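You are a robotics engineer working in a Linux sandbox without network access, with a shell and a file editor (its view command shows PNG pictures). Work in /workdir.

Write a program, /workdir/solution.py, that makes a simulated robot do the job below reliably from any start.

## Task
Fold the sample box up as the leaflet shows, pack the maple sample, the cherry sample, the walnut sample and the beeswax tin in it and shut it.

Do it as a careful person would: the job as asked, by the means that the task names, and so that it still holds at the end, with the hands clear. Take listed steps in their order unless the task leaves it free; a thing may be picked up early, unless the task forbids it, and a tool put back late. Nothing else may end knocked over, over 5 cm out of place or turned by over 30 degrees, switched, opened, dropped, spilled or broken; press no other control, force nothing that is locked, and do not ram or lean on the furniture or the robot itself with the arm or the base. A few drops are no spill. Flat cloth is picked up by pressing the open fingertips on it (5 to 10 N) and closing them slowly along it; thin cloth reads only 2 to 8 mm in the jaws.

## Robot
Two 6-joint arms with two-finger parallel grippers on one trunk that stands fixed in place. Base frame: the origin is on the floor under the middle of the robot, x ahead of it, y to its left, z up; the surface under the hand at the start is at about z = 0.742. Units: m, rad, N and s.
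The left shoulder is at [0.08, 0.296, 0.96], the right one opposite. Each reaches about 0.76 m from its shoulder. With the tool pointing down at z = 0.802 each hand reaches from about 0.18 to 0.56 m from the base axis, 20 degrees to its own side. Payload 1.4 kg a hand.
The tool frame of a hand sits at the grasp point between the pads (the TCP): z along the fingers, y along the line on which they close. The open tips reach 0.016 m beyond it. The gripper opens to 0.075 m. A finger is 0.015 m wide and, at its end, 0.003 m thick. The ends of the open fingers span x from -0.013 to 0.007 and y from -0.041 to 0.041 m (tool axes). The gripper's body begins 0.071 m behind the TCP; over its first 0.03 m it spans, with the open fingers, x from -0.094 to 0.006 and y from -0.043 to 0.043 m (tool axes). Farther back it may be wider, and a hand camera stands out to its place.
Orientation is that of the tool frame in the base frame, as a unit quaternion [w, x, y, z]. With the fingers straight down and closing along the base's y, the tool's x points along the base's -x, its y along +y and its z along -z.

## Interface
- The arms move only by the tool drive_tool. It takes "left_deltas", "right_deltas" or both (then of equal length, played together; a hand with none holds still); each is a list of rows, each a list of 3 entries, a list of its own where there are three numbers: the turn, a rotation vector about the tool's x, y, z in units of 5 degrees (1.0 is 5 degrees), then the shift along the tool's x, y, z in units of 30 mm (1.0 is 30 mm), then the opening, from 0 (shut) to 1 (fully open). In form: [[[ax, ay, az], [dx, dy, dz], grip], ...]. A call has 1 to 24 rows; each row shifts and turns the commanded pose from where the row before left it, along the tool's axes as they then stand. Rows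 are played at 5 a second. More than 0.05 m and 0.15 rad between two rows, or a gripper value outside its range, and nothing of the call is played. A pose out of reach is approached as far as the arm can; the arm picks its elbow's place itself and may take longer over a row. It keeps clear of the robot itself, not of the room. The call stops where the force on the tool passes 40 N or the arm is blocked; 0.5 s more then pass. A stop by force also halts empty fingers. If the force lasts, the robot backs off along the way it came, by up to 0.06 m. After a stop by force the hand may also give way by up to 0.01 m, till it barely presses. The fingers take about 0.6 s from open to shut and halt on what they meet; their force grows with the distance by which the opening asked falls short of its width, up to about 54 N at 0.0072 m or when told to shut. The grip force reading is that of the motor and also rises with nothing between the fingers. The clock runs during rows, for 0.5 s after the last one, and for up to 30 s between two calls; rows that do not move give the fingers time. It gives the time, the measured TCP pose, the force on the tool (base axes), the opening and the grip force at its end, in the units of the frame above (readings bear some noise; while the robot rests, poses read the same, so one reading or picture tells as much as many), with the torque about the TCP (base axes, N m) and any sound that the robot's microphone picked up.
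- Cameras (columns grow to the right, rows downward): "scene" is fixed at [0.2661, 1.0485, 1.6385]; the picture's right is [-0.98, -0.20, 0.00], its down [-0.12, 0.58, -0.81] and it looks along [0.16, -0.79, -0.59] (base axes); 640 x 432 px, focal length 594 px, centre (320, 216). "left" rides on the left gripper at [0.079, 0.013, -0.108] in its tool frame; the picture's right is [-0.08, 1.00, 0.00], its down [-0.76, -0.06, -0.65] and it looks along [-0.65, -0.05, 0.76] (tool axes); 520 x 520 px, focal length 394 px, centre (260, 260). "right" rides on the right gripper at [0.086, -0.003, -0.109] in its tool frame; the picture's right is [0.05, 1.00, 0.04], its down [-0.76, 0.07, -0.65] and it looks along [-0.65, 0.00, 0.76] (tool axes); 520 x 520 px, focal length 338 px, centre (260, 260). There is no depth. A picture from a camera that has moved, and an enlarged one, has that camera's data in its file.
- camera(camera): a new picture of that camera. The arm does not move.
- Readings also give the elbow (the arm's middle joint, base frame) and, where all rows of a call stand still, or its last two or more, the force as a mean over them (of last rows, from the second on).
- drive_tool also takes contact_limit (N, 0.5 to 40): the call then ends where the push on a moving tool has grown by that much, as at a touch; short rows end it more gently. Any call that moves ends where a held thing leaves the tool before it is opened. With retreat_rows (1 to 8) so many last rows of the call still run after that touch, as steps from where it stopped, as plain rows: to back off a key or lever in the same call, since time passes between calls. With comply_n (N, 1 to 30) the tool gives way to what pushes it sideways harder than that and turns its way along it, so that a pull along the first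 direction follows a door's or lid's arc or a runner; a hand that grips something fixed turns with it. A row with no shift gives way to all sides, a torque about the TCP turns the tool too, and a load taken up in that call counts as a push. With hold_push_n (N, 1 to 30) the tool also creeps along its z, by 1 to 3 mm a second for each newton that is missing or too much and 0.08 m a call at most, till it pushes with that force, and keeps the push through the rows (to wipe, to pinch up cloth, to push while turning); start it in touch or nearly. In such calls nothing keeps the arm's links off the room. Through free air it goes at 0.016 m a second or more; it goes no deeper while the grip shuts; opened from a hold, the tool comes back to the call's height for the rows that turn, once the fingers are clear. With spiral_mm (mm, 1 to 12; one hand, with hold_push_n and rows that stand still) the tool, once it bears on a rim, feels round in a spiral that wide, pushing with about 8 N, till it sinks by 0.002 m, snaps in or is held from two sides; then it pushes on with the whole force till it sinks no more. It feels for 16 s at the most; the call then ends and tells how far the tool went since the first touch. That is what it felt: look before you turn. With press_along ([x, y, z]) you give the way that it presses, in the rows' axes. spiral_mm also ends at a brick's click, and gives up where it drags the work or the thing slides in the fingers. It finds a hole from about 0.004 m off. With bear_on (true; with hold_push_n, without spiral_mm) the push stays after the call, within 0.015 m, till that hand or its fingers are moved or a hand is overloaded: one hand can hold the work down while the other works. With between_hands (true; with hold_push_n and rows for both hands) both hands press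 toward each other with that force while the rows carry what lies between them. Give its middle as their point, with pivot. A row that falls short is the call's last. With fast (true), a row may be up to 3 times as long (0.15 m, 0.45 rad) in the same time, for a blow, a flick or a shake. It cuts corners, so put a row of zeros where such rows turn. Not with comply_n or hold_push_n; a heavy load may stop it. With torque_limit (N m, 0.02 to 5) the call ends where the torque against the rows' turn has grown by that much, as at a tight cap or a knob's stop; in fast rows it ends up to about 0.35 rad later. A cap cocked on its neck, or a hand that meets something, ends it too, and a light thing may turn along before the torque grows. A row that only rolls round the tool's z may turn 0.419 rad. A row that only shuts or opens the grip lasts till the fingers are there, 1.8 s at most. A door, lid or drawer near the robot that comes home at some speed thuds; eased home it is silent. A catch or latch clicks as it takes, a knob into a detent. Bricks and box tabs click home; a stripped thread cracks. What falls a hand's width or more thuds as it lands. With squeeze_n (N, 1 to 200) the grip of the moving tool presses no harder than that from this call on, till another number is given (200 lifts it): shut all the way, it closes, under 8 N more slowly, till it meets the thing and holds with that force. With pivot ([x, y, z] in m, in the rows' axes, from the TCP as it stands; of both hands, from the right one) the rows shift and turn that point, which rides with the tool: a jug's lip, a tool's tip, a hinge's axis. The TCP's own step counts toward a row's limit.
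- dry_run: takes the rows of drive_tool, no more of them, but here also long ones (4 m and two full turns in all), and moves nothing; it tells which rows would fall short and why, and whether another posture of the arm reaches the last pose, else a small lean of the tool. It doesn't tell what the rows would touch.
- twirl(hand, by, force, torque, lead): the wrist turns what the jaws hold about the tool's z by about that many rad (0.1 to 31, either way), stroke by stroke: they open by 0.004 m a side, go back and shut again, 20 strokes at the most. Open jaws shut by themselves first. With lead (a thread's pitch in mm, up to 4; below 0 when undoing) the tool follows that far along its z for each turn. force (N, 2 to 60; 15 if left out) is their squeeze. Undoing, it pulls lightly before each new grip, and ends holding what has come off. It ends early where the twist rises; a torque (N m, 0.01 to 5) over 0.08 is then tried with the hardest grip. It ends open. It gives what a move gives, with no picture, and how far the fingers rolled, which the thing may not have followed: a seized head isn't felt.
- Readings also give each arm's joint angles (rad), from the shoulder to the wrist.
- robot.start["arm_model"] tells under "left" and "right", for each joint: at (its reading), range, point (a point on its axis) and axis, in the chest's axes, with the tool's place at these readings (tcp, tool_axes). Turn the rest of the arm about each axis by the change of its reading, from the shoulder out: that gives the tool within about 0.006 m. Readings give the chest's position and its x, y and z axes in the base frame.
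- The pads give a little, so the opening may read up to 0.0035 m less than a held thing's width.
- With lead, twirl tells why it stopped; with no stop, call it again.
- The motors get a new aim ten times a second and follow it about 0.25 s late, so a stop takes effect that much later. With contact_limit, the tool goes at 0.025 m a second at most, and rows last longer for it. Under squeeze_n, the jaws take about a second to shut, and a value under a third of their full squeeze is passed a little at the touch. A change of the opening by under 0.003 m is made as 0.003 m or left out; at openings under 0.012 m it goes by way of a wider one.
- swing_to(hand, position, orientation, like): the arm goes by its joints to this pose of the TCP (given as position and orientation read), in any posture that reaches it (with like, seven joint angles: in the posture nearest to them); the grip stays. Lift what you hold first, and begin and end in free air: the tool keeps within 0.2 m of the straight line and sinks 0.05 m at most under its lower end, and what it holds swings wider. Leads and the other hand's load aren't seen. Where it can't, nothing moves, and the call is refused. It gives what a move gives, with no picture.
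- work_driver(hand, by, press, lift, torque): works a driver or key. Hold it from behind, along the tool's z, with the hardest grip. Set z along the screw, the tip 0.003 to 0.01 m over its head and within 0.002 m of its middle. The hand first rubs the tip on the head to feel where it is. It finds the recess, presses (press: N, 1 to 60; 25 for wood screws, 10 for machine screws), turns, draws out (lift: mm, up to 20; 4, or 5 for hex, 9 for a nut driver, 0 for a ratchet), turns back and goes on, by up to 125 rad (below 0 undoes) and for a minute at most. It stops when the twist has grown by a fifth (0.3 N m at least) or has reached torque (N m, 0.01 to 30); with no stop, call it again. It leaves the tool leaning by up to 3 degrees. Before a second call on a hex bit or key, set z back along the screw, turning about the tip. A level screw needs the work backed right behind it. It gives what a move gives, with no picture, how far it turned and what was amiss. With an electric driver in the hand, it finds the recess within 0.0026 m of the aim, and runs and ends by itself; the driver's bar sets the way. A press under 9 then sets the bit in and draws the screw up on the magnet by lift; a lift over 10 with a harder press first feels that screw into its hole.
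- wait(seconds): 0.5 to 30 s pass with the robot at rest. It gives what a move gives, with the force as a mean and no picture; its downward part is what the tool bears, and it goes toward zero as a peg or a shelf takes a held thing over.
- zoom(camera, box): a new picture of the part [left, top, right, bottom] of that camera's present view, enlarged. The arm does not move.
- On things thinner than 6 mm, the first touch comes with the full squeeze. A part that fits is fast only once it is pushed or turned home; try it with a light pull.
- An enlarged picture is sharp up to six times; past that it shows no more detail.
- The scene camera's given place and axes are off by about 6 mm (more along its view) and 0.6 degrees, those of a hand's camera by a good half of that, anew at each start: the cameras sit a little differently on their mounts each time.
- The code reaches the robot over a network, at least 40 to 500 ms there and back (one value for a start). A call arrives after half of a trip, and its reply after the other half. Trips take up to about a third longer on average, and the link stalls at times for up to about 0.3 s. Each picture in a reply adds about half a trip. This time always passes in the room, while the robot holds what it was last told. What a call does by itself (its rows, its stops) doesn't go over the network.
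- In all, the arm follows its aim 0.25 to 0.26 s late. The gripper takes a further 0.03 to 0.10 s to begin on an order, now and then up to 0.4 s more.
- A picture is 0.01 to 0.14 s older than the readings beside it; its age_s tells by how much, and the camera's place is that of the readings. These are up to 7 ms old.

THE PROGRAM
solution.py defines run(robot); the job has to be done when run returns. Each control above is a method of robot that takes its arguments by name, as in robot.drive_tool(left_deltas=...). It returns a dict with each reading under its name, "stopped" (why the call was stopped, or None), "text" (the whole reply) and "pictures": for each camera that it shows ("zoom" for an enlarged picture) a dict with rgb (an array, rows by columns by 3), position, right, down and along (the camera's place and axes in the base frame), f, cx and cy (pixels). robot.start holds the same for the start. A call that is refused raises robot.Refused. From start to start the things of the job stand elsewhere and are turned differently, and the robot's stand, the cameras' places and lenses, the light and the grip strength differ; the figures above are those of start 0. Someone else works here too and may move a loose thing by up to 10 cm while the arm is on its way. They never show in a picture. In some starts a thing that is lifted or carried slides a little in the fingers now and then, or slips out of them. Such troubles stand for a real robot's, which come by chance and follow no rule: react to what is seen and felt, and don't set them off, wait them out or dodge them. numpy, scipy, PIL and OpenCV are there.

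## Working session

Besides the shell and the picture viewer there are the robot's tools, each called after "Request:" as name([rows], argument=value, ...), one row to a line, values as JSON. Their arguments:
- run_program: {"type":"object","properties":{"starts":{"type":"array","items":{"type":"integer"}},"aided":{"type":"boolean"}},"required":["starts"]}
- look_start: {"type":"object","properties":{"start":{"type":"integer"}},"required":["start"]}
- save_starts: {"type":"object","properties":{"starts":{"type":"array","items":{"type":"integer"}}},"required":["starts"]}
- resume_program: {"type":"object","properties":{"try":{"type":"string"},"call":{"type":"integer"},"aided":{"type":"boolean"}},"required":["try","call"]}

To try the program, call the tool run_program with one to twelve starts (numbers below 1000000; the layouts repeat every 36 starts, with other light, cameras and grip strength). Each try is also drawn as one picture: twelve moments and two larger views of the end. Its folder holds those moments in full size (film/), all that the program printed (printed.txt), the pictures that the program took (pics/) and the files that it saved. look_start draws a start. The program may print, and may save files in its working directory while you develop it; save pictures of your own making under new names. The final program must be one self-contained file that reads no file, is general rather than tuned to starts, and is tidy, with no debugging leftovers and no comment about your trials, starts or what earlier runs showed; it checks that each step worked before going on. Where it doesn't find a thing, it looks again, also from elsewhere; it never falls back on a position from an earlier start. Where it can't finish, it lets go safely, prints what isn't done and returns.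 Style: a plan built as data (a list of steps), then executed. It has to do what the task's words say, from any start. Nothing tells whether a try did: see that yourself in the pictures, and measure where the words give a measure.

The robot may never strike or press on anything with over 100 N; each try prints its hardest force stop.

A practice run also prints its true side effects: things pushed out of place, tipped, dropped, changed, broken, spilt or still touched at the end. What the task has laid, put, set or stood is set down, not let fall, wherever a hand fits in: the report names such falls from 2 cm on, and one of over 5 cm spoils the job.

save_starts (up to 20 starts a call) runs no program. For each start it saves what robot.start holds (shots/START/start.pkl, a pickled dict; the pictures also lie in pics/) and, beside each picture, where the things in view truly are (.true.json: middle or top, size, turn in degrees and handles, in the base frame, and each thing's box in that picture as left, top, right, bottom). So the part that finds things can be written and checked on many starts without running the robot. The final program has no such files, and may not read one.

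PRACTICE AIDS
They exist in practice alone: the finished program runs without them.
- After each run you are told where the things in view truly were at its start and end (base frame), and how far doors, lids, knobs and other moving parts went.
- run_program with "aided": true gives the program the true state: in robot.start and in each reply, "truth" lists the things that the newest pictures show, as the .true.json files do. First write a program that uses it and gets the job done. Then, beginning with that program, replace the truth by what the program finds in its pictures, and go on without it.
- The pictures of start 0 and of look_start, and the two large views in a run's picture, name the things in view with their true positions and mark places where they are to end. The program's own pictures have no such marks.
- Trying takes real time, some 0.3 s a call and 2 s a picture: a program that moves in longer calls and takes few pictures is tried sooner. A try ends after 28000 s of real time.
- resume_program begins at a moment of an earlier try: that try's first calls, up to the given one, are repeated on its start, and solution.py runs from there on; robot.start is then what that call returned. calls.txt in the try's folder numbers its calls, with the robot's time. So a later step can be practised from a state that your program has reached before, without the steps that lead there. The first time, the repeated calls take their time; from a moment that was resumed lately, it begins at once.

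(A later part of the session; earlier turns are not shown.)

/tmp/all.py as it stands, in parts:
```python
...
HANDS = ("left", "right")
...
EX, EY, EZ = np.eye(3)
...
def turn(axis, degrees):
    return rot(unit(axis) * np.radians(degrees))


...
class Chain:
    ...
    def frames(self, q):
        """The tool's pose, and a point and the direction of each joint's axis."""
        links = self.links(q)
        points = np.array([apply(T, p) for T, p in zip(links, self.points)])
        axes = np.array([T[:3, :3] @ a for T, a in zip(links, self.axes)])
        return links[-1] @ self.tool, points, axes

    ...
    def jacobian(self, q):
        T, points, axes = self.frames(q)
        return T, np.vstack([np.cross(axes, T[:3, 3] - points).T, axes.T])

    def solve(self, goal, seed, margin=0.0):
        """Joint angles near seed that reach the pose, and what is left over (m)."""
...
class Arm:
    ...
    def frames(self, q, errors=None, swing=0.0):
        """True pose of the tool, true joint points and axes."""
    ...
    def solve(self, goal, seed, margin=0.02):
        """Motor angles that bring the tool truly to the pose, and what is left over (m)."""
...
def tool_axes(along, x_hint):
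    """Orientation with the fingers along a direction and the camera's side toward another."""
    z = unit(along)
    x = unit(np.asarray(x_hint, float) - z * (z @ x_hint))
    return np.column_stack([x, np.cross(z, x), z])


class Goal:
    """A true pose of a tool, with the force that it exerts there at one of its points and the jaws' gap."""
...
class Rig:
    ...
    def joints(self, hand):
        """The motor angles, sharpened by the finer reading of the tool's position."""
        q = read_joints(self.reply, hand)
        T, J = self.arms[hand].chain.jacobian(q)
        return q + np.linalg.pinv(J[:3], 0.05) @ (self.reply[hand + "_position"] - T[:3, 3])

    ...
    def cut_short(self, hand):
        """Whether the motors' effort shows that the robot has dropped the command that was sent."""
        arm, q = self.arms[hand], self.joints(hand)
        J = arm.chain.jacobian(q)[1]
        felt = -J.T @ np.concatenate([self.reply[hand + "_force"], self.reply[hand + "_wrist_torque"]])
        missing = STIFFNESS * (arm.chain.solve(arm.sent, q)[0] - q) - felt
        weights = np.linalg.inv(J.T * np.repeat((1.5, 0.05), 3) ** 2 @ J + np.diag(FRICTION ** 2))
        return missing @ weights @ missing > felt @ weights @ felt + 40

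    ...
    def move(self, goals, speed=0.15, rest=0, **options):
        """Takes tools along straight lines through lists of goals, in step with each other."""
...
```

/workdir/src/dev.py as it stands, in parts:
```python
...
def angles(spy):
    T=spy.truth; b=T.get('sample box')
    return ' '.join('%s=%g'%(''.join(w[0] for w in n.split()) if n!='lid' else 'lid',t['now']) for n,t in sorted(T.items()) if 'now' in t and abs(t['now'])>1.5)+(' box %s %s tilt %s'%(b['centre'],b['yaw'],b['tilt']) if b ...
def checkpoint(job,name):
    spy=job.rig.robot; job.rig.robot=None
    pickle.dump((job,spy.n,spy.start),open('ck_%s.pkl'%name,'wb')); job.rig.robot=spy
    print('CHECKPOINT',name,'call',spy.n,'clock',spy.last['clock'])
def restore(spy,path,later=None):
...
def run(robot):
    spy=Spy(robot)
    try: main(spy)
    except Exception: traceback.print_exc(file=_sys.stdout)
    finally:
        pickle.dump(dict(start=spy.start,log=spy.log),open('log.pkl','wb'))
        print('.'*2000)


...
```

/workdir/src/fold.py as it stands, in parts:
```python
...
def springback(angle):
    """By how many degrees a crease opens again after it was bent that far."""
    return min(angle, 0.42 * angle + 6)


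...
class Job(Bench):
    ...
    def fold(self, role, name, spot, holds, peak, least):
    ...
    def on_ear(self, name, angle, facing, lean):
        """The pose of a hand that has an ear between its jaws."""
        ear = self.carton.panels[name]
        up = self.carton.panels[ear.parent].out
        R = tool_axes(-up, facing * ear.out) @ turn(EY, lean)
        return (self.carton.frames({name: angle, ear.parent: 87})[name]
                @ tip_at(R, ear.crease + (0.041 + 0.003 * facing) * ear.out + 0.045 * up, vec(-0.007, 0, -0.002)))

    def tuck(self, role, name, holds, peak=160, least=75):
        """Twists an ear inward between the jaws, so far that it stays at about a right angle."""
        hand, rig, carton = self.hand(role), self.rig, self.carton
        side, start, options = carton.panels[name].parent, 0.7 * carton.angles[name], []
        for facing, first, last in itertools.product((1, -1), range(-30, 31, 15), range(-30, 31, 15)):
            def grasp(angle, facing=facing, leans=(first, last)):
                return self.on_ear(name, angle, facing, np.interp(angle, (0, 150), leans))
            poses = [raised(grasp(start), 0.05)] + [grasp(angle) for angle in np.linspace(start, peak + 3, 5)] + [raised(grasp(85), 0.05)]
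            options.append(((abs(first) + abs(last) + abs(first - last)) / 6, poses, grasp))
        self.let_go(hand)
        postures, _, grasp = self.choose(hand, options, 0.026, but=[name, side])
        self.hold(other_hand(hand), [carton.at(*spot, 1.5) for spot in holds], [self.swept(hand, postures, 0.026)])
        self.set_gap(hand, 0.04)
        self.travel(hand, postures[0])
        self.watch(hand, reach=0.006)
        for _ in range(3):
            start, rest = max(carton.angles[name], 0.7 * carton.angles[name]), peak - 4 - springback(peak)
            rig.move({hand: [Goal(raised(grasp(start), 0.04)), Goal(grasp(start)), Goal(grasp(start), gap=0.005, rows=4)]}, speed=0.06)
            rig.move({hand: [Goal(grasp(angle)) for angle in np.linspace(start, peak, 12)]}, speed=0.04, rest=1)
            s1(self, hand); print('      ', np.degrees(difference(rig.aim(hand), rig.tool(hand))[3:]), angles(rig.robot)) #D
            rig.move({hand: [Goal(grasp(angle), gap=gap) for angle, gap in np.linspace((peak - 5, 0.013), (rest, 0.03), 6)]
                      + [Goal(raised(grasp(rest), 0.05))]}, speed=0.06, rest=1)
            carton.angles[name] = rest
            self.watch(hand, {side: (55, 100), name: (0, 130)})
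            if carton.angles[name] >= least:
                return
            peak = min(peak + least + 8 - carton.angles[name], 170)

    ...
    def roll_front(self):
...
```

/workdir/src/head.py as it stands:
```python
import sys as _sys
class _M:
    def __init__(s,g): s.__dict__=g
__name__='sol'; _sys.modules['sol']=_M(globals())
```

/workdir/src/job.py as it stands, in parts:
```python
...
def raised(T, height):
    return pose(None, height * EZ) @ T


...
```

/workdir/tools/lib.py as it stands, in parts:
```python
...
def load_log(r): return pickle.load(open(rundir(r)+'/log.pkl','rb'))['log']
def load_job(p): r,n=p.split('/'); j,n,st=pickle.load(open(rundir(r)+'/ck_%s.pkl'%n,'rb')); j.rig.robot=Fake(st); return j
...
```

```bash
cd /workdir && cat src/see.py src/survey.py; cat exp/a1.py; cat mk out; cat tools/lib.py | head -80
```

```text
# ---------------------------------------------------------------- pictures

def camera_pose(picture):
    axes = np.array([picture["right"], picture["down"], picture["along"]], float).T
    return pose(Rotation.from_matrix(axes).as_matrix(), picture["position"])


def nudged(T, step):
    """The pose shifted and turned in its own axes."""
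    return T @ pose(rot(step[3:6]), step[:3])


def sample(image, pixels):
    """Values of an image at places (column, row); the border repeats outside."""
    flat = np.asarray(pixels, np.float32).reshape(-1, pixels.shape[-2] if pixels.ndim > 2 else 1, 2)
    values = cv2.remap(image, flat[..., 0], flat[..., 1], cv2.INTER_CUBIC, borderMode=cv2.BORDER_REPLICATE)
    return values.reshape(pixels.shape[:-1] + image.shape[2:])


class View:
    """A picture with the place it was taken from."""

    def __init__(self, picture, camera, place=None):
        self.camera = camera
        self.rgb = np.asarray(picture["rgb"], np.float32)
        self.f = picture["f"]
        self.centre = vec(picture["cx"] - 0.5, picture["cy"] - 0.5)
        self.size = vec(*self.rgb.shape[1::-1])
        self.given = camera_pose(picture)
        self.place = self.given if place is None else place
        self.smooth = cv2.GaussianBlur(self.rgb, (0, 0), 0.7)
        red, blue = self.smooth[..., 0], self.smooth[..., 2]
        self.red = np.ascontiguousarray(red)
        self.warmth = (red - blue) / (red + blue + 20)
        self.brown = np.maximum(red - 0.5 * blue, 0)
        self.hidden = np.zeros(red.shape, np.uint8)

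    def pixels(self, points, place=None):
        local = apply(inverse(self.place if place is None else place), points)
        return local[..., :2] / np.maximum(local[..., 2:], 1e-3) * self.f + self.centre

    def shows(self, pixels):
        """Whether these places are in the picture and not behind the robot."""
        within = np.all((pixels > 2) & (pixels < self.size - 3), axis=-1)
        at = np.clip(np.round(pixels), 0, self.size - 1).astype(int)
        return within & (self.hidden[at[..., 1], at[..., 0]] == 0)

    def hide(self, balls):
        """Marks what these balls (x, y, z, radius) cover."""
        depths = apply(inverse(self.place), balls[:, :3])[:, 2]
        for pixel, depth, radius in zip(self.pixels(balls[:, :3]), depths, balls[:, 3]):
            slant = np.linalg.norm(self.rays(pixel))
            if depth > radius and slant < 2:
                cv2.circle(self.hidden, np.round(pixel).astype(int), int(self.f * radius / depth * slant) + 3, 1, -1)

    def rays(self, pixels):
        flat = (np.asarray(pixels, float) - self.centre) / self.f
        return np.concatenate([flat, np.ones_like(flat[..., :1])], -1) @ self.place[:3, :3].T

    def on_level(self, pixels, height):
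        rays = self.rays(pixels)
        return self.place[:3, 3] + rays * (height - self.place[2, 3]) / rays[..., 2:]


def hand_outline(view, camera_on_tool, gap):
    """Mask of the part of a hand camera's picture that its own gripper fills."""
    mask = np.zeros(view.rgb.shape[:2], np.uint8)
    for corners in gripper_solids(gap)[:5]:
        hull = cv2.convexHull(view.pixels(corners, camera_on_tool).astype(np.float32))
        cv2.fillConvexPoly(mask, np.clip(hull, -5000, 5000).astype(np.int32), 1)
    return cv2.dilate(mask, np.ones((13, 13), np.uint8))


def gripper_solids(gap):
    """Corner points (tool frame) of convex solids that cover a gripper."""
    def slab(z, x_from, x_to, y_from, y_to):
        return [(x, y, z) for x in (x_from, x_to) for y in (y_from, y_to)]
    half = gap / 2
    end = slab(0.016, -0.006, 0.005, half, half + 0.003)
    middle = slab(-0.012, -0.021, 0.007, half, half + 0.008)
    root = slab(-0.065, -0.075, 0.008, half, half + 0.026)
    solids = [np.array(part) * (1, side, 1) for side in (1, -1) for part in (end + middle, middle + root)]
    wide = max(0.046, half + 0.028)
    solids.append(np.array(slab(-0.060, -0.096, 0.008, -wide, wide) + slab(-0.095, -0.096, 0.008, -wide, wide)))
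    return solids


def find_fingertips(opened, shut, camera_on_tool):
    """Where the outer edges of the fingers end in a picture with open and one with shut jaws."""
    found = []
    for view, behind, y, sides in ((opened, shut, -0.039, [-1]), (opened, shut, 0.039, [1]),
                                   (shut, opened, 0.0, [-1, 1])):
        across, down = np.meshgrid(np.arange(-0.016, 0.016, 1e-4), np.arange(-0.012, 0.024, 1e-4))
        points = vec(0.005, y, 0.016) + across[..., None] * EY + down[..., None] * vec(-0.84, 0, -0.54)
        pixels = view.pixels(points, camera_on_tool)
        front, back = sample(view.smooth, pixels), sample(behind.smooth, pixels)
        change = cv2.GaussianBlur(np.linalg.norm(front - back, axis=2), (0, 0), 2)
        level = np.percentile(change[200:260], 85)
        if level < 25:
            return None
        _, labels = cv2.connectedComponents((change > level / 2).astype(np.uint8))
        finger = labels == labels[300, np.argmax(cv2.blur(change, (61, 1))[300])]
        top = np.argmax(finger.any(axis=1))
        if not 20 < top < 220:
            return None
        for side in sides:
            ends = [np.nonzero(row)[0][-1 if side > 0 else 0] for row in finger[top + 15:top + 46]]
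            found.append(pixels[top + 30, int(round(np.mean(ends)))])
    return np.array(found)


HALF_OUTLINE = np.array([
    (0, -187.3), (35, -187.3), (38, -190.3), (68, -190.3), (71, -187.3), (91, -187.3), (93.5, -139.5),
    (93.5, -132.5), (99.5, -132.5), (99.5, -137), (135.5, -137), (145.5, -117), (145.5, -78), (147.5, -78),
    (147.5, 78), (145.5, 78), (145.5, 117), (135.5, 137), (99.5, 137), (92, 138.5), (103, 142), (115, 151.5),
    (126, 167), (135, 186), (135, 262), (92, 278.7), (92, 285.5), (87.5, 285.5), (76, 328), (0, 328)]) / 1000
OUTLINE = np.vstack([HALF_OUTLINE, HALF_OUTLINE[::-1] * (-1, 1)])
CARD = 0.003


def outline_samples():
    points, normals = [], []
    for a, b in zip(OUTLINE[:-1], OUTLINE[1:]):
        length = np.linalg.norm(b - a)
        for run in np.arange(0.003, length - 0.002, 0.003) if length > 0.015 else ():
            way = (b - a) / length
            points.append([*(a + way * run), CARD / 2])
            normals.append([way[1], -way[0], 0])
    return np.array(points), np.array(normals)


def match_blank(views, level, middle, reach, headings):
    """The pose of the flat blank that best fits the colours around a place, and how well (0 to 1)."""
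    cell, radius = 0.004, 0.34
    steps = np.arange(-reach - radius, reach + radius, cell)
    x, y = np.meshgrid(middle[0] + steps, middle[1] + steps)
    ground = np.stack([x, y, np.full_like(x, level)], -1)
    evidence = np.zeros(x.shape, np.float32)
    for view in views:
        pixels = view.pixels(ground)
        warmth = sample(view.warmth, pixels)
        evidence += view.shows(pixels) * ((warmth > 0.09) * 1.0 - (warmth < -0.03))
    evidence = np.clip(evidence, -1, 1)
    size, centre = int(2 * radius / cell), vec(0, 0.07)
    best = (-1.0, None)
    for heading in headings:
        R = turn(EZ, heading)
        inside = np.zeros((size, size), np.uint8)
        cv2.fillPoly(inside, [np.round(((OUTLINE - centre) @ R[:2, :2].T + radius) / cell).astype(np.int32)], 1)
        disc = cv2.getStructuringElement(cv2.MORPH_ELLIPSE, (13, 13))
        template = (2.0 * inside - cv2.dilate(inside, disc) - 0.7 * cv2.erode(inside, disc)).astype(np.float32)
        _, score, _, corner = cv2.minMaxLoc(cv2.matchTemplate(evidence, template, cv2.TM_CCORR))
        score /= np.abs(template).sum()
        if score > best[0]:
            place = ground[corner[1], corner[0]] + (radius, radius, 0) - R[:, :2] @ centre
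            best = (score, pose(R, place))
    return best[1], best[0]


def fit_blank(view, guess, searches=(0.016, 0.010, 0.005, 0.003, 0.003)):
    """The flat blank's pose in the camera's frame, with its covariance, from the outline."""
    points, normals = outline_samples()
    index, B = np.arange(len(points)), guess
    for search in searches:
        offsets = np.linspace(-search, search, 49)
        pixels = view.pixels(apply(B, points[:, None] + normals[:, None] * offsets[:, None]))
        profile = sample(view.red if search < 0.004 else view.warmth, pixels)
        at = np.argmin(cv2.blur(np.gradient(profile, axis=1), (5, 1)), axis=1)
        seen = pixels[index, at]
        outer, inner = (view.pixels(apply(B, points + normals * (offsets[at] + d)[:, None])) for d in (0.007, -0.004))
        warm_out, warm_in = sample(view.warmth, outer), sample(view.warmth, inner)
        good = (view.shows(outer) & view.shows(inner) & (warm_in - warm_out > 0.16) & (warm_out < 0.03)
                & (at > 2) & (at < 46))
        if good.sum() < 60:
            return None
        along = view.pixels(apply(B, points + 1e-3 * np.cross(EZ, normals))) - view.pixels(apply(B, points))
        across = (along[:, ::-1] * (1, -1) / np.linalg.norm(along, axis=1)[:, None])[good]

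        def misses(step):
            gaps = seen[good] - view.pixels(apply(nudged(B, step), points[good]))
            return np.concatenate([(gaps * across).sum(axis=1), step * vec(1, 1, 1, 0.3, 0.3, 0.3) * 2e4 * search])
        fit = least_squares(misses, np.zeros(6), loss="cauchy", f_scale=150 * search)
        B = nudged(B, fit.x)
    if np.sum(np.abs(fit.fun[:-6]) < 0.7) < max(60, 0.7 * good.sum()):
        return None
    return inverse(view.place) @ B, 0.5 * np.linalg.inv(fit.jac[:-6].T @ fit.jac[:-6] + np.eye(6))

    # ------------------------------------------------------------ learning the arms' errors

    def survey_postures(self, hand, blank, count):
        """Postures, as unlike each other and the earlier ones as may be, from which a hand sees much of the blank."""
        arm, random = self.rig.arms[hand], np.random.default_rng(1)
        points, other = apply(blank, outline_samples()[0]), Balls(self.rig.balls(other_hand(hand)))
        view = View(self.rig.robot.start["pictures"][hand], hand)
        view.hidden = hand_outline(view, arm.mount, 0)
        found = []
        for _ in range(12000):
            q = random.uniform((-0.5, -0.2, 0.35, -0.2, 0.7, -1.9), (1.4, 1.45, 2.4, 1.5, 2.4, 1.9))
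            T = arm.chain.forward(q)
            if not 0.08 < T[2, 3] - self.table < 0.18 or np.linalg.norm(T[:2, 3] - points.mean(axis=0)[:2]) > 0.28:
                continue
            seen = points[view.shows(view.pixels(points, T @ arm.mount))]
            if len(seen) > 170 and np.linalg.svd(seen - seen.mean(axis=0), compute_uv=False)[1] > 0.07 * len(seen) ** 0.5:
                balls = arm_balls(arm, q, 0)
                if (min(thing.clearance(balls) for thing in TRUNK) > 0.01
                        and min(thing.clearance(balls) for thing in self.leaflet + self.low_things()[:1] + [other]) > 0.06):
                    found.append(q)
        earlier = [arm.aim] + [view.joints for view, *_ in self.survey.sightings if view.camera == hand]
        rest, order = [], [arm.aim]
        for _ in range(min(count, len(found))):
            rest.append(found[np.argmax(cdist(found, earlier + rest, w=vec(3, 3, 2, 2, 3, 0.5)).min(axis=1))])
        while rest:
            order.append(rest.pop(np.argmin(cdist(rest, order[-1:]))))
        print('candidates', len(found)) #D
        return order[1:]

    def sight(self, view):
        """Adds a picture of the flat blank to the survey."""
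        blank = self.survey.blanks[-1]
        heading = np.degrees(np.arctan2(blank[1, 0], blank[0, 0]))
        guess, _ = match_blank([view], blank[2, 3], apply(blank, (0, 0.07, 0)), 0.06, heading + np.arange(-10, 11, 2))
        found = fit_blank(view, guess)
        if found:
            d = difference(blank, view.place @ found[0]); print(view.camera[0], (d[:3]*1000).round(), np.degrees(d[3:]), end='; ') #D
            self.survey.add(view, found)
            self.survey.solve()
            self.table = self.survey.blanks[-1][2, 3] - CARD / 2
        else: print('no fit', view.camera) #D
        return bool(found)

    def tour(self, hand, count):
        for q in self.survey_postures(hand, self.survey.blanks[-1], count):
            self.travel(hand, q, [Block(np.eye(4), (0.1, -2, 0), (2, 2, self.table + 0.035))])
            self.sight(self.rig.look(hand))
        self.park(hand)

    def calibrate(self):
        rig = self.rig
        views = [rig.scene] + [View(rig.robot.start["pictures"][hand], hand) for hand in HANDS]
        blank, _ = match_blank(views, self.table, (0.45, 0), 0.3, range(0, 360, 4))
        self.survey = Survey(rig, blank)
        for hand in HANDS:
            self.park(hand)
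        self.sight(rig.look_scene(apply(blank, outline_samples()[0] * 1.15)))
        for hand in HANDS:
            arm = rig.arms[hand]
            place = apply(self.survey.blanks[-1], (0, 0.05, 0.085))
            way = unit((place - arm.chain.points[0]) * (1, 1, 0))
            q, miss = arm.solve(pose(tool_axes(-EZ, -way), place - way * 0.07), vec(0.6, 0.5, 1.4, 1, 1.57, 0))
            self.travel(hand, q)
            rig.move({hand: Goal(rig.aim(hand), gap=0.075)}, rest=2)
            opened = rig.look(hand)
            rig.move({hand: Goal(rig.aim(hand), gap=0.0)}, rest=2)
            shut = rig.look(hand)
            tips = find_fingertips(opened, shut, arm.mount)
            self.survey.fingertips[hand] = (opened, opened.gap - shut.gap, tips)
            self.sight(shut)
            self.tour(hand, 7)
        self.carton = Carton(self.survey.blanks[-1])

    def recalibrate(self):
        self.survey.blanks.append(self.carton.place)
        for hand in HANDS:
            self.park(hand)
        self.sight(self.rig.look_scene(self.carton.corners()))
        for hand in HANDS:
            self.tour(hand, 7)
        self.carton.place = self.survey.blanks[-1]
def main(spy):
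    job=spy.job=Job(spy); job.calibrate(); checkpoint(job,'cal')
    job.slide_blank(pose(turn(EZ,180),(0.40,0.07,job.carton.place[2,3]))); checkpoint(job,'slid')
    job.recalibrate(); checkpoint(job,'ready')
    job.fold('front','near side',(0,-30),[(0,40),(-40,60),(0,110)],145); checkpoint(job,'ns')
    job.fold('front','far side',(0,-40),[(0,40),(20,60),(0,110)],145); checkpoint(job,'fs')
#!/bin/bash
cd /workdir/src; cat head.py $(cat ORDER) dev.py ../exp/$1.py > ../solution.py; date; [ -n "$2" ] && python3 ../tools/dry.py $3
true
#!/bin/bash
date; d=$(ls -d /workdir/runs/* | sort -V | tail -1); echo $d; cut -c1-${2:-220} $d/printed.txt | head -n -1 | tail -${1:-80}
import pickle,glob,json,time,sys
_name=__name__; exec(open('/workdir/src/head.py').read())
_src=''.join(open(f'/workdir/src/{_f}').read() for _f in open('/workdir/src/ORDER').read().split()); open('/tmp/all.py','w').write(_src); exec(compile(_src,'/tmp/all.py','exec'))
sys.modules['sol']=sys.modules['__main__']
np.set_printoptions(precision=2,suppress=True,linewidth=200)
def truth_of(s):
    T={}
    for c in ['scene','left','right']:
        for t in json.load(open(f'/workdir/shots/{s}/pics/000_{c}.true.json'))['things']: T[t['name']]=t
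    return T
class Fake:
    def __init__(s,start): s.start=start
def start_of(s): return pickle.load(open(f'/workdir/shots/{s}/start.pkl','rb'))
class Kinematic:
    """Stand-in robot: perfect tracking, no pictures."""
    Refused=RuntimeError
    def __init__(s,start,last=None):
        s.start=start; s.r=dict(last or start); s.ch={h:Chain(start,h) for h in HANDS}; s.T={h:read_pose(s.r,h) for h in HANDS}; s.q={h:read_joints(s.r,h) for h in HANDS}; s.trace=[]
    def drive_tool(s,**kw):
        r=dict(s.r); n=0
        for h in HANDS:
            for a,d,g in kw.get(h+'_deltas',[]):
                a=np.radians(5)*np.array(a); d=0.03*np.array(d); assert np.linalg.norm(a)<=0.15 and np.linalg.norm(d)<=0.05,(a,d)
                s.T[h]=s.T[h]@pose(rot(a),d); s.q[h],e=s.ch[h].solve(s.T[h],s.q[h]); r[h+'_finger_gap']=g*0.075
                n=len(kw[h+'_deltas'])
            r[h+'_position']=s.T[h][:3,3]; r[h+'_orientation']=np.roll(Rotation.from_matrix(s.T[h][:3,:3]).as_quat(),1); r[h+'_joint angles']=np.insert(s.q[h],2,0); r[h+'_mean force']=[0,0,0]
        r['clock']+=n*0.2+0.8; s.r=r; return r
from PIL import Image, ImageDraw
def tname(c,n):
    n=n.replace('near','right' if c.near>0 else 'left').replace('far','left' if c.near>0 else 'right')
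    return n.replace('wing','lid wing').replace('flap','lid flap')
def overlay(c,v,sc=1.0,txt=''):
    im=Image.fromarray(v.rgb.astype(np.uint8)); im=im.resize((int(im.width*sc),int(im.height*sc)),Image.LANCZOS); d=ImageDraw.Draw(im)
    e=c.edges(v,c.frames(),c.panels)
    for p,s in zip((e[2]+.5)*sc-.5,e[5]): d.rectangle([p[0]-.5,p[1]-.5,p[0]+.6,p[1]+.6],fill=(0,255,0) if s else (0,255,255))
    d.text((3,3),txt,fill='yellow'); return im
def montage(ims,cols,path='/tmp/m.png'):
    w=max(i.width for i in ims);h=max(i.height for i in ims); M=Image.new('RGB',(w*cols,h*((len(ims)+cols-1)//cols)))
    for k,i in enumerate(ims): M.paste(i,((k%cols)*w,(k//cols)*h))
    M.save(path)
import copy
def rundir(r): return sorted(glob.glob('/workdir/runs/%s*'%('' if r=='last' else r)),key=lambda p:int(p.split('/')[-1].split('_')[0]))[-1]
def load_log(r): return pickle.load(open(rundir(r)+'/log.pkl','rb'))['log']
def load_job(p): r,n=p.split('/'); j,n,st=pickle.load(open(rundir(r)+'/ck_%s.pkl'%n,'rb')); j.rig.robot=Fake(st); return j
def mm(job,p): return (apply(inverse(job.carton.place),p)*1000*(job.carton.near,1,1)).round(1)
def dirn(job,f): return (job.carton.place[:3,:3].T@f*(job.carton.near,1,1)).round(1)
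```

```bash
cd /workdir && tail -8 runs/046_start12/calls.txt | cut -c1-200; python3 - <<'E'
import sys; sys.path.insert(0,'tools')
from lib import *
L=load_log('046')
for e in L['log'][-6:]:
    if e['kind']=='move':
        print(e['n'], e['r']['stopped'], {k:e['r'][k] for k in e['r'] if k.startswith('left') or k.startswith('right')})
        print('   sent', {h:e['sent'][h][:3,3].round(4).tolist() for h in e['sent']})
E
```

```text
280 694.1 s camera
281 698.9 s drive_tool
282 700.4 s drive_tool
283 700.8 s camera
284 701.5 s zoom
285 707.0 s drive_tool
286 709.1 s drive_tool
287 713.5 s drive_toolTraceback (most recent call last):
  File "<stdin>", line 4, in <module>
TypeError: list indices must be integers or slices, not str
```

```bash
cd /workdir && python3 - <<'E'
import sys; exec(open('tools/lib.py').read())
L=load_log('046'); job=load_job('046/nw'); rig=job.rig
for e in L[-4:]:
    if e['kind']=='move':
        rig.reply=e['r']
        for h in HANDS:
            arm=rig.arms[h]; arm.sent=e['sent'][h]; q=rig.joints(h)
            J = arm.chain.jacobian(q)[1]
            felt = -J.T @ np.concatenate([rig.reply[h + "_force"], rig.reply[h + "_wrist_torque"]])
            lag=arm.chain.solve(arm.sent, q)[0] - q
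            print(e['n'],h,np.degrees(q),'lag',np.degrees(lag),'felt',felt,rig.cut_short(h), rig.reply[h+'_force'])
        print(e['r']['text'][-300:])
E
```

```text
285 left [33.52 54.49 70.9  24.6  65.08 -0.92] lag [-0.32 -0.73  0.42 -0.   -0.06 -0.38] felt [ 1.25  0.5   2.37  1.93 -0.55  0.23] False [8.6, -4.2, -1.9]
285 right [ 20.89   6.53 131.9   42.45  89.73 109.6 ] lag [ 0.29 -0.41  0.28  0.11  0.01  0.15] felt [ 0.34  0.09  0.68  0.52 -0.19 -0.08] False [2.4, -0.2, -0.7]
p: 0.0354
right_gripper_force: 0.1
right_joint angles: [0.365, 0.115, 0.0, 2.302, 0.74, 1.566, 1.913]
right_elbow: [0.107, -0.282, 1.2219]
left joints allow a turn about the tool's z of: [2.094, -2.094]
chest position: [0.0, -0.0, 0.96]
chest axes: [[1.0, 0.0, 0.0], [0.0, 1.0, 0.0], [0.0, 0.0, 1.0]]
286 left [33.49 54.57 70.89 24.66 65.19 -0.91] lag [-0.3  -0.8   0.43 -0.06 -0.17 -0.38] felt [-0.03  0.14  0.31  0.24 -0.01  0.01] False [0.7, -0.7, -0.1]
286 right [ 20.91   6.46 131.92  42.43  89.73 109.6 ] lag [ 0.28 -0.35  0.26  0.13  0.02  0.15] felt [ 0.18  0.14  0.39  0.25 -0.06 -0.03] False [1.1, -0.2, 0.0]
_gap: 0.0
right_gripper_force: 39.8
right_joint angles: [0.365, 0.113, 0.0, 2.302, 0.74, 1.566, 1.913]
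right_elbow: [0.107, -0.282, 1.2219]
right joints allow a turn about the tool's z of: [0.0, -4.189]
chest position: [0.0, -0.0, 0.96]
chest axes: [[1.0, 0.0, 0.0], [0.0, 1.0, 0.0], [0.0, 0.0, 1.0]]
287 left [-15.22 -39.89 125.53  69.17  91.25   2.28] lag [-2.2  -0.45  0.75 -0.19 -1.07 -2.05] felt [-0.06  0.02  0.22  0.24  0.1  -0.07] True [1.0, -0.4, 0.2]
287 right [ 20.91   6.46 131.92  42.43  89.73 109.6 ] lag [ 0.28 -0.35  0.26  0.13  0.02  0.15] felt [ 0.34  0.    0.29  0.26 -0.22 -0.02] False [1.4, -0.8, -0.6]
gap: 0.0
right_gripper_force: 39.2
right_joint angles: [0.365, 0.113, 0.0, 2.302, 0.74, 1.566, 1.913]
right_elbow: [0.107, -0.282, 1.2219]
left joints allow a turn about the tool's z of: [2.443, -2.443]
chest position: [0.0, -0.0, 0.96]
chest axes: [[1.0, 0.0, 0.0], [0.0, 1.0, 0.0], [0.0, 0.0, 1.0]]
```

```bash
cd /workdir && python3 - <<'E'
import re
p='src/rig.py'; s=open(p).read()
s=s.replace('''        J = arm.chain.jacobian(q)[1]
        felt = -J.T''','''        T, J = arm.chain.jacobian(q)
        if np.linalg.norm(arm.sent[:3, 3] - T[:3, 3]) < 0.008:
            return False
        felt = -J.T''')
open(p,'w').write(s)
E
cat > exp/a5.py <<'E'
def main(spy):
    job=restore(spy,'046/ns'); c=job.carton; c.angles.update({'near back ear':-37,'far back ear':-38}); print(c.angles)
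    job.tuck('front','far front ear',[(0,60),(0,110),(0,160),(0,210)]); checkpoint(job,'ffe')
    job.tuck('front','near front ear',[(0,60),(0,110),(0,160),(0,210)]); checkpoint(job,'nfe')
    job.roll_front(); checkpoint(job,'rolled')
E
./mk a5
```

```text
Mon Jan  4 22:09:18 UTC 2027
```

Request:
resume_program(try="046_start12", call=252, aided=true)

```text
start 12: the program ran to its end; ended at 652 s after 14 calls; force stops 0; side effects: sample box lid is still touched; picture: runs/047_start12/film.png
truly, at the start (base frame, m): sample box middle [0.47, 0.077, 0.736], turned -169.0 degrees; maple sample middle [0.347, 0.424, 0.743], turned 20.0 degrees; sample box inside top [0.47, 0.075, 0.737], turned -169.0 degrees; cherry sample middle [0.718, 0.369, 0.743], turned -112.0 degrees; walnut sample middle [0.46, 0.465, 0.743], turned 63.0 degrees; beeswax tin middle [0.41, -0.308, 0.743], turned -160.0 degrees; sample box right front ear middle [0.33, 0.159, 0.736], turned to -0.0 degrees (shut 90.0, open 0.0); sample box right back ear middle [0.37, -0.051, 0.736], turned to 0.0 degrees (shut 90.0, open 0.0); sample box right side middle [0.35, 0.054, 0.736], turned to 0.0 degrees (shut 90.0, open 0.0); sample box inner wall middle [0.439, 0.238, 0.736], turned to -0.0 degrees (shut 90.0, open 0.0); sample box wall top middle [0.444, 0.21, 0.736], turned to -0.0 degrees (shut 90.0, open 0.0); sample box front wall middle [0.45, 0.182, 0.736], turned to -0.0 degrees (shut 90.0, open 0.0); sample box right lid wing middle [0.4, -0.153, 0.736], turned to 0.0 degrees (shut 90.0, open 0.0); sample box back wall middle [0.49, -0.029, 0.736], turned to -0.0 degrees (shut 90.0, open 0.0); sample box lid middle [0.509, -0.129, 0.736], turned to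 0.0 degrees (shut 90.0, open 0.0); sample box left front ear middle [0.57, 0.205, 0.736], turned to -0.0 degrees (shut 90.0, open 0.0)
truly, at the end (base frame, m): sample box middle [0.399, 0.074, 0.736], turned -178.0 degrees; maple sample middle [0.347, 0.424, 0.743], turned 20.0 degrees; sample box inside top [0.399, 0.072, 0.737], turned -178.0 degrees; cherry sample middle [0.718, 0.369, 0.743], turned -112.0 degrees; walnut sample middle [0.46, 0.465, 0.743], turned 63.0 degrees; beeswax tin middle [0.41, -0.308, 0.743], turned -160.0 degrees; sample box lid middle [0.406, -0.135, 0.736], turned to 0.0 degrees (shut 90.0, open 0.0); sample box back wall middle [0.403, -0.033, 0.736], turned to -0.0 degrees (shut 90.0, open 0.0); sample box left front ear middle [0.466, 0.159, 0.764], turned to 81.7 degrees (shut 90.0, open 0.0); sample box front wall middle [0.395, 0.181, 0.736], turned to 0.1 degrees (shut 90.0, open 0.0); sample box left side middle [0.498, 0.077, 0.761], turned to 84.2 degrees (shut 90.0, open 0.0); sample box wall top middle [0.394, 0.21, 0.736], turned to 0.1 degrees (shut 90.0, open 0.0); sample box left lid wing middle [0.518, -0.135, 0.736], turned to 0.4 degrees (shut 90.0, open 0.0); sample box right lid wing middle [0.295, -0.142, 0.736], turned to 0.2 degrees (shut 90.0, open 0.0); sample box right back ear middle [0.29, -0.031, 0.762], turned to -36.0 degrees (shut 90.0, open 0.0); sample box left back ear middle [0.52, -0.022, 0.759], turned to -39.8 degrees (shut 90.0, open 0.0)
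truly, parts that move: sample box right front ear turns from 90 (shut) to 0 (open) degrees: -0 at the start, -70.4 to -0 on the way, -36.1 at the end; sample box right back ear turns from 90 (shut) to 0 (open) degrees: 0 at the start, -70.4 to 0 on the way, -36 at the end; sample box right side turns from 90 (shut) to 0 (open) degrees: 0 at the start, 0 to 158.6 on the way, 91.9 at the end; sample box inner wall turns from 90 (shut) to 0 (open) degrees: -0 at the start, -0 to -0 on the way, 0 at the end; sample box wall top turns from 90 (shut) to 0 (open) degrees: -0 at the start, -0 to 0.1 on the way, 0.1 at the end; sample box front wall turns from 90 (shut) to 0 (open) degrees: -0 at the start, -0 to 0.1 on the way, 0.1 at the end; sample box right lid wing turns from 90 (shut) to 0 (open) degrees: 0 at the start, 0 to 0.2 on the way, 0.2 at the end; sample box back wall turns from 90 (shut) to 0 (open) degrees: -0 at the start, -1.6 to 0.3 on the way, -0 at the end
main
    job.tuck('front','near front ear',[(0,60),(0,110),(0,160),(0,210)]); checkpoint(job,'nfe')
    ~~~~~~~~^^^^^^^^^^^^^^^^^^^^^^^^^^^^^^^^^^^^^^^^^^^^^^^^^^^^^^^^^^^
  File "solution.py", line 1391, in tuck
    postures, _, grasp = self.choose(hand, options, 0.026, but=[name, side])
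                         ~~~~~~~~~~~^^^^^^^^^^^^^^^^^^^^^^^^^^^^^^^^^^^^^^^^
  File "solution.py", line 1024, in choose
    raise Failure(f"the {hand} hand has no room")
sol.Failure: the left hand has no room
................................................................................................................................................................................................................................................................................................................................................................................................................................................................................................................................................................................................................................................................................................................................................................................................................................................................................................................................................................................................................................................................................................................................................................................................................................................................................................................................................................................................................................................................................................................................................................................................................................................................................................................................................................................................................................................................................................................................................................................................................................................................................
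```

```bash
cd /workdir && ./out 70 230
```

```text
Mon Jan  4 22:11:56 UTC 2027
/workdir/runs/047_start12
{'base': 0.0, 'front wall': np.float64(-0.6470789274135429), 'wall top': np.float64(-0.13908908890622215), 'inner wall': np.float64(-0.24356548752022775), 'back wall': np.float64(0.011539907282900061), 'lid': np.float64(-0.5911242
   choose left cost 8 z [  5.2  -0.  -99.9] q [  16.   56.   57.   74.   88. -100.] min q3 57
   choose right cost 7 z [   0.    0. -100.] q [26. 42. 94. 45. 89. 84.] min q3 91
  [260] watch  fit 393/530 moved [-0. -4.] 0.2 err [ 5. -3.  0.] tilt 0
     l aim [-80.8 -31.   27.4] is [-77.8 -30.9  27.8] F [ 3.5 -1.2 -0.2] push [-0.4  0.2  0.1] g5.5
       [0.5 0.5 0.1] lbe=-39.8 lfe=155.9 ls=85.9 rbe=-36.1 box [0.399, 0.074, 0.736] -178.0 tilt 0
  [266] watch fs=85(84.2)[46/49] ffe=82(81.7)[49/63] fit 302/396 moved [0. 3.] 0.0 err [5. 0. 0.] tilt 0
CHECKPOINT ffe call 266 clock 650.2
Traceback (most recent call last):
  File "solution.py", line 1512, in run
    try: main(spy)
         ~~~~^^^^^
  File "solution.py", line 1547, in main
    job.tuck('front','near front ear',[(0,60),(0,110),(0,160),(0,210)]); checkpoint(job,'nfe')
    ~~~~~~~~^^^^^^^^^^^^^^^^^^^^^^^^^^^^^^^^^^^^^^^^^^^^^^^^^^^^^^^^^^^
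  File "solution.py", line 1391, in tuck
    postures, _, grasp = self.choose(hand, options, 0.026, but=[name, side])
                         ~~~~~~~~~~~^^^^^^^^^^^^^^^^^^^^^^^^^^^^^^^^^^^^^^^^
  File "solution.py", line 1024, in choose
    raise Failure(f"the {hand} hand has no room")
sol.Failure: the left hand has no room
```

```bash
cd /workdir && python3 - <<'E'
p='src/fold.py'; s=open(p).read()
s=s.replace('''        R = tool_axes(-up, facing * ear.out) @ turn(EY, lean)
        return (self.carton.frames({name: angle, ear.parent: 87})[name]''','''        R = turn(ear.axis, max(0, -angle)) @ tool_axes(-up, facing * ear.out) @ turn(EY, lean)
        return (self.carton.frames({name: angle, ear.parent: 92})[name]''')
s=s.replace("carton.panels[name].parent, 0.7 * carton.angles[name], []","carton.panels[name].parent, carton.angles[name], []")
s=s.replace('''            start, rest = max(carton.angles[name], 0.7 * carton.angles[name]), peak - 4 - springback(peak)
            rig.move({hand: [Goal(raised(grasp(start), 0.04)), Goal(grasp(start)), Goal(grasp(start), gap=0.005, rows=4)]}, speed=0.06)
''','''            first, start, rest = grasp(carton.angles[name]), max(carton.angles[name], 0), peak - 4 - springback(peak)
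            rig.move({hand: [Goal(raised(first, 0.04)), Goal(first), Goal(grasp(start), gap=0.02), Goal(grasp(start), gap=0.005, rows=3)]}, speed=0.06)
''')
open(p,'w').write(s)
p='src/dev.py'; s=open(p).read()
s=s.replace("print('.'*2000)","print(' '*2400)")
open(p,'w').write(s)
E
cat > exp/a5.py <<'E'
def main(spy):
    job=restore(spy,'047/ffe'); c=job.carton
    job.tuck('front','near front ear',[(0,60),(0,110),(0,160),(0,210)]); checkpoint(job,'nfe')
    job.roll_front(); checkpoint(job,'rolled')
E
./mk a5
```

```text
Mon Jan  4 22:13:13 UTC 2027
```

Request:
resume_program(try="047_start12", call=266, aided=true)

```text
start 12: the program ran to its end; ended at 807 s after 50 calls; force stops 0; side effects: sample box is still touched; picture: runs/048_start12/film.png
truly, at the start (base frame, m): sample box middle [0.47, 0.077, 0.736], turned -169.0 degrees; maple sample middle [0.347, 0.424, 0.743], turned 20.0 degrees; sample box inside top [0.47, 0.075, 0.737], turned -169.0 degrees; cherry sample middle [0.718, 0.369, 0.743], turned -112.0 degrees; walnut sample middle [0.46, 0.465, 0.743], turned 63.0 degrees; beeswax tin middle [0.41, -0.308, 0.743], turned -160.0 degrees; sample box right front ear middle [0.33, 0.159, 0.736], turned to -0.0 degrees (shut 90.0, open 0.0); sample box right back ear middle [0.37, -0.051, 0.736], turned to 0.0 degrees (shut 90.0, open 0.0); sample box right side middle [0.35, 0.054, 0.736], turned to 0.0 degrees (shut 90.0, open 0.0); sample box inner wall middle [0.439, 0.238, 0.736], turned to -0.0 degrees (shut 90.0, open 0.0); sample box wall top middle [0.444, 0.21, 0.736], turned to -0.0 degrees (shut 90.0, open 0.0); sample box front wall middle [0.45, 0.182, 0.736], turned to -0.0 degrees (shut 90.0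, open 0.0); sample box right lid wing middle [0.4, -0.153, 0.736], turned to 0.0 degrees (shut 90.0, open 0.0); sample box back wall middle [0.49, -0.029, 0.736], turned to -0.0 degrees (shut 90.0, open 0.0); sample box lid middle [0.509, -0.129, 0.736], turned to 0.0 degrees (shut 90.0, open 0.0); sample box left front ear middle [0.57, 0.205, 0.736], turned to -0.0 degrees (shut 90.0, open 0.0)
truly, at the end (base frame, m): sample box middle [0.398, 0.074, 0.736], turned -178.0 degrees; maple sample middle [0.347, 0.424, 0.743], turned 20.0 degrees; sample box inside top [0.399, 0.072, 0.737], turned -178.0 degrees; cherry sample middle [0.718, 0.369, 0.743], turned -112.0 degrees; walnut sample middle [0.46, 0.465, 0.743], turned 63.0 degrees; beeswax tin middle [0.41, -0.308, 0.743], turned -160.0 degrees; sample box back wall middle [0.403, -0.033, 0.736], turned to 0.0 degrees (shut 90.0, open 0.0); sample box inner wall middle [0.395, 0.167, 0.795], turned to 73.3 degrees (shut 90.0, open 0.0); sample box wall top middle [0.394, 0.188, 0.779], turned to 24.7 degrees (shut 90.0, open 0.0); sample box front wall middle [0.395, 0.171, 0.756], turned to 52.0 degrees (shut 90.0, open 0.0); sample box right front ear middle [0.327, 0.152, 0.763], turned to 85.4 degrees (shut 90.0, open 0.0); sample box right side middle [0.301, 0.07, 0.761], turned to 87.5 degrees (shut 90.0, open 0.0); sample box right back ear middle [0.288, -0.032, 0.761], turned to -36.0 degrees (shut 90.0, open 0.0); sample box left side middle [0.496, 0.078, 0.761], turned to 87.6 degrees (shut 90.0, open 0.0); sample box left front ear middle [0.464, 0.157, 0.763], turned to 85.5 degrees (shut 90.0, open 0.0); sample box left back ear middle [0.518, -0.022, 0.76], turned to -39.8 degrees (shut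 90.0, open 0.0)
truly, parts that move: sample box right front ear turns from 90 (shut) to 0 (open) degrees: -0 at the start, -36.1 to 154.8 on the way, 85.4 at the end; sample box right back ear turns from 90 (shut) to 0 (open) degrees: 0 at the start, -36.1 to 0 on the way, -36 at the end; sample box right side turns from 90 (shut) to 0 (open) degrees: 0 at the start, 0 to 93.1 on the way, 87.5 at the end; sample box inner wall turns from 90 (shut) to 0 (open) degrees: -0 at the start, -0 to 124.6 on the way, 73.3 at the end; sample box wall top turns from 90 (shut) to 0 (open) degrees: -0 at the start, -0 to 52.4 on the way, 24.7 at the end; sample box front wall turns from 90 (shut) to 0 (open) degrees: -0 at the start, -0.1 to 90.6 on the way, 52 at the end; sample box right lid wing turns from 90 (shut) to 0 (open) degrees: 0 at the start, 0 to 0.2 on the way, 0.2 at the end; sample box back wall turns from 90 (shut) to 0 (open) degrees: -0 at the start, -1.6 to 0.3 on the way, 0 at the end
5.4 rs=87.5 wt=24.7 box [0.398, 0.074, 0.736] -178.0 tilt 0
CHECKPOINT rolled call 316 clock 806.3
```

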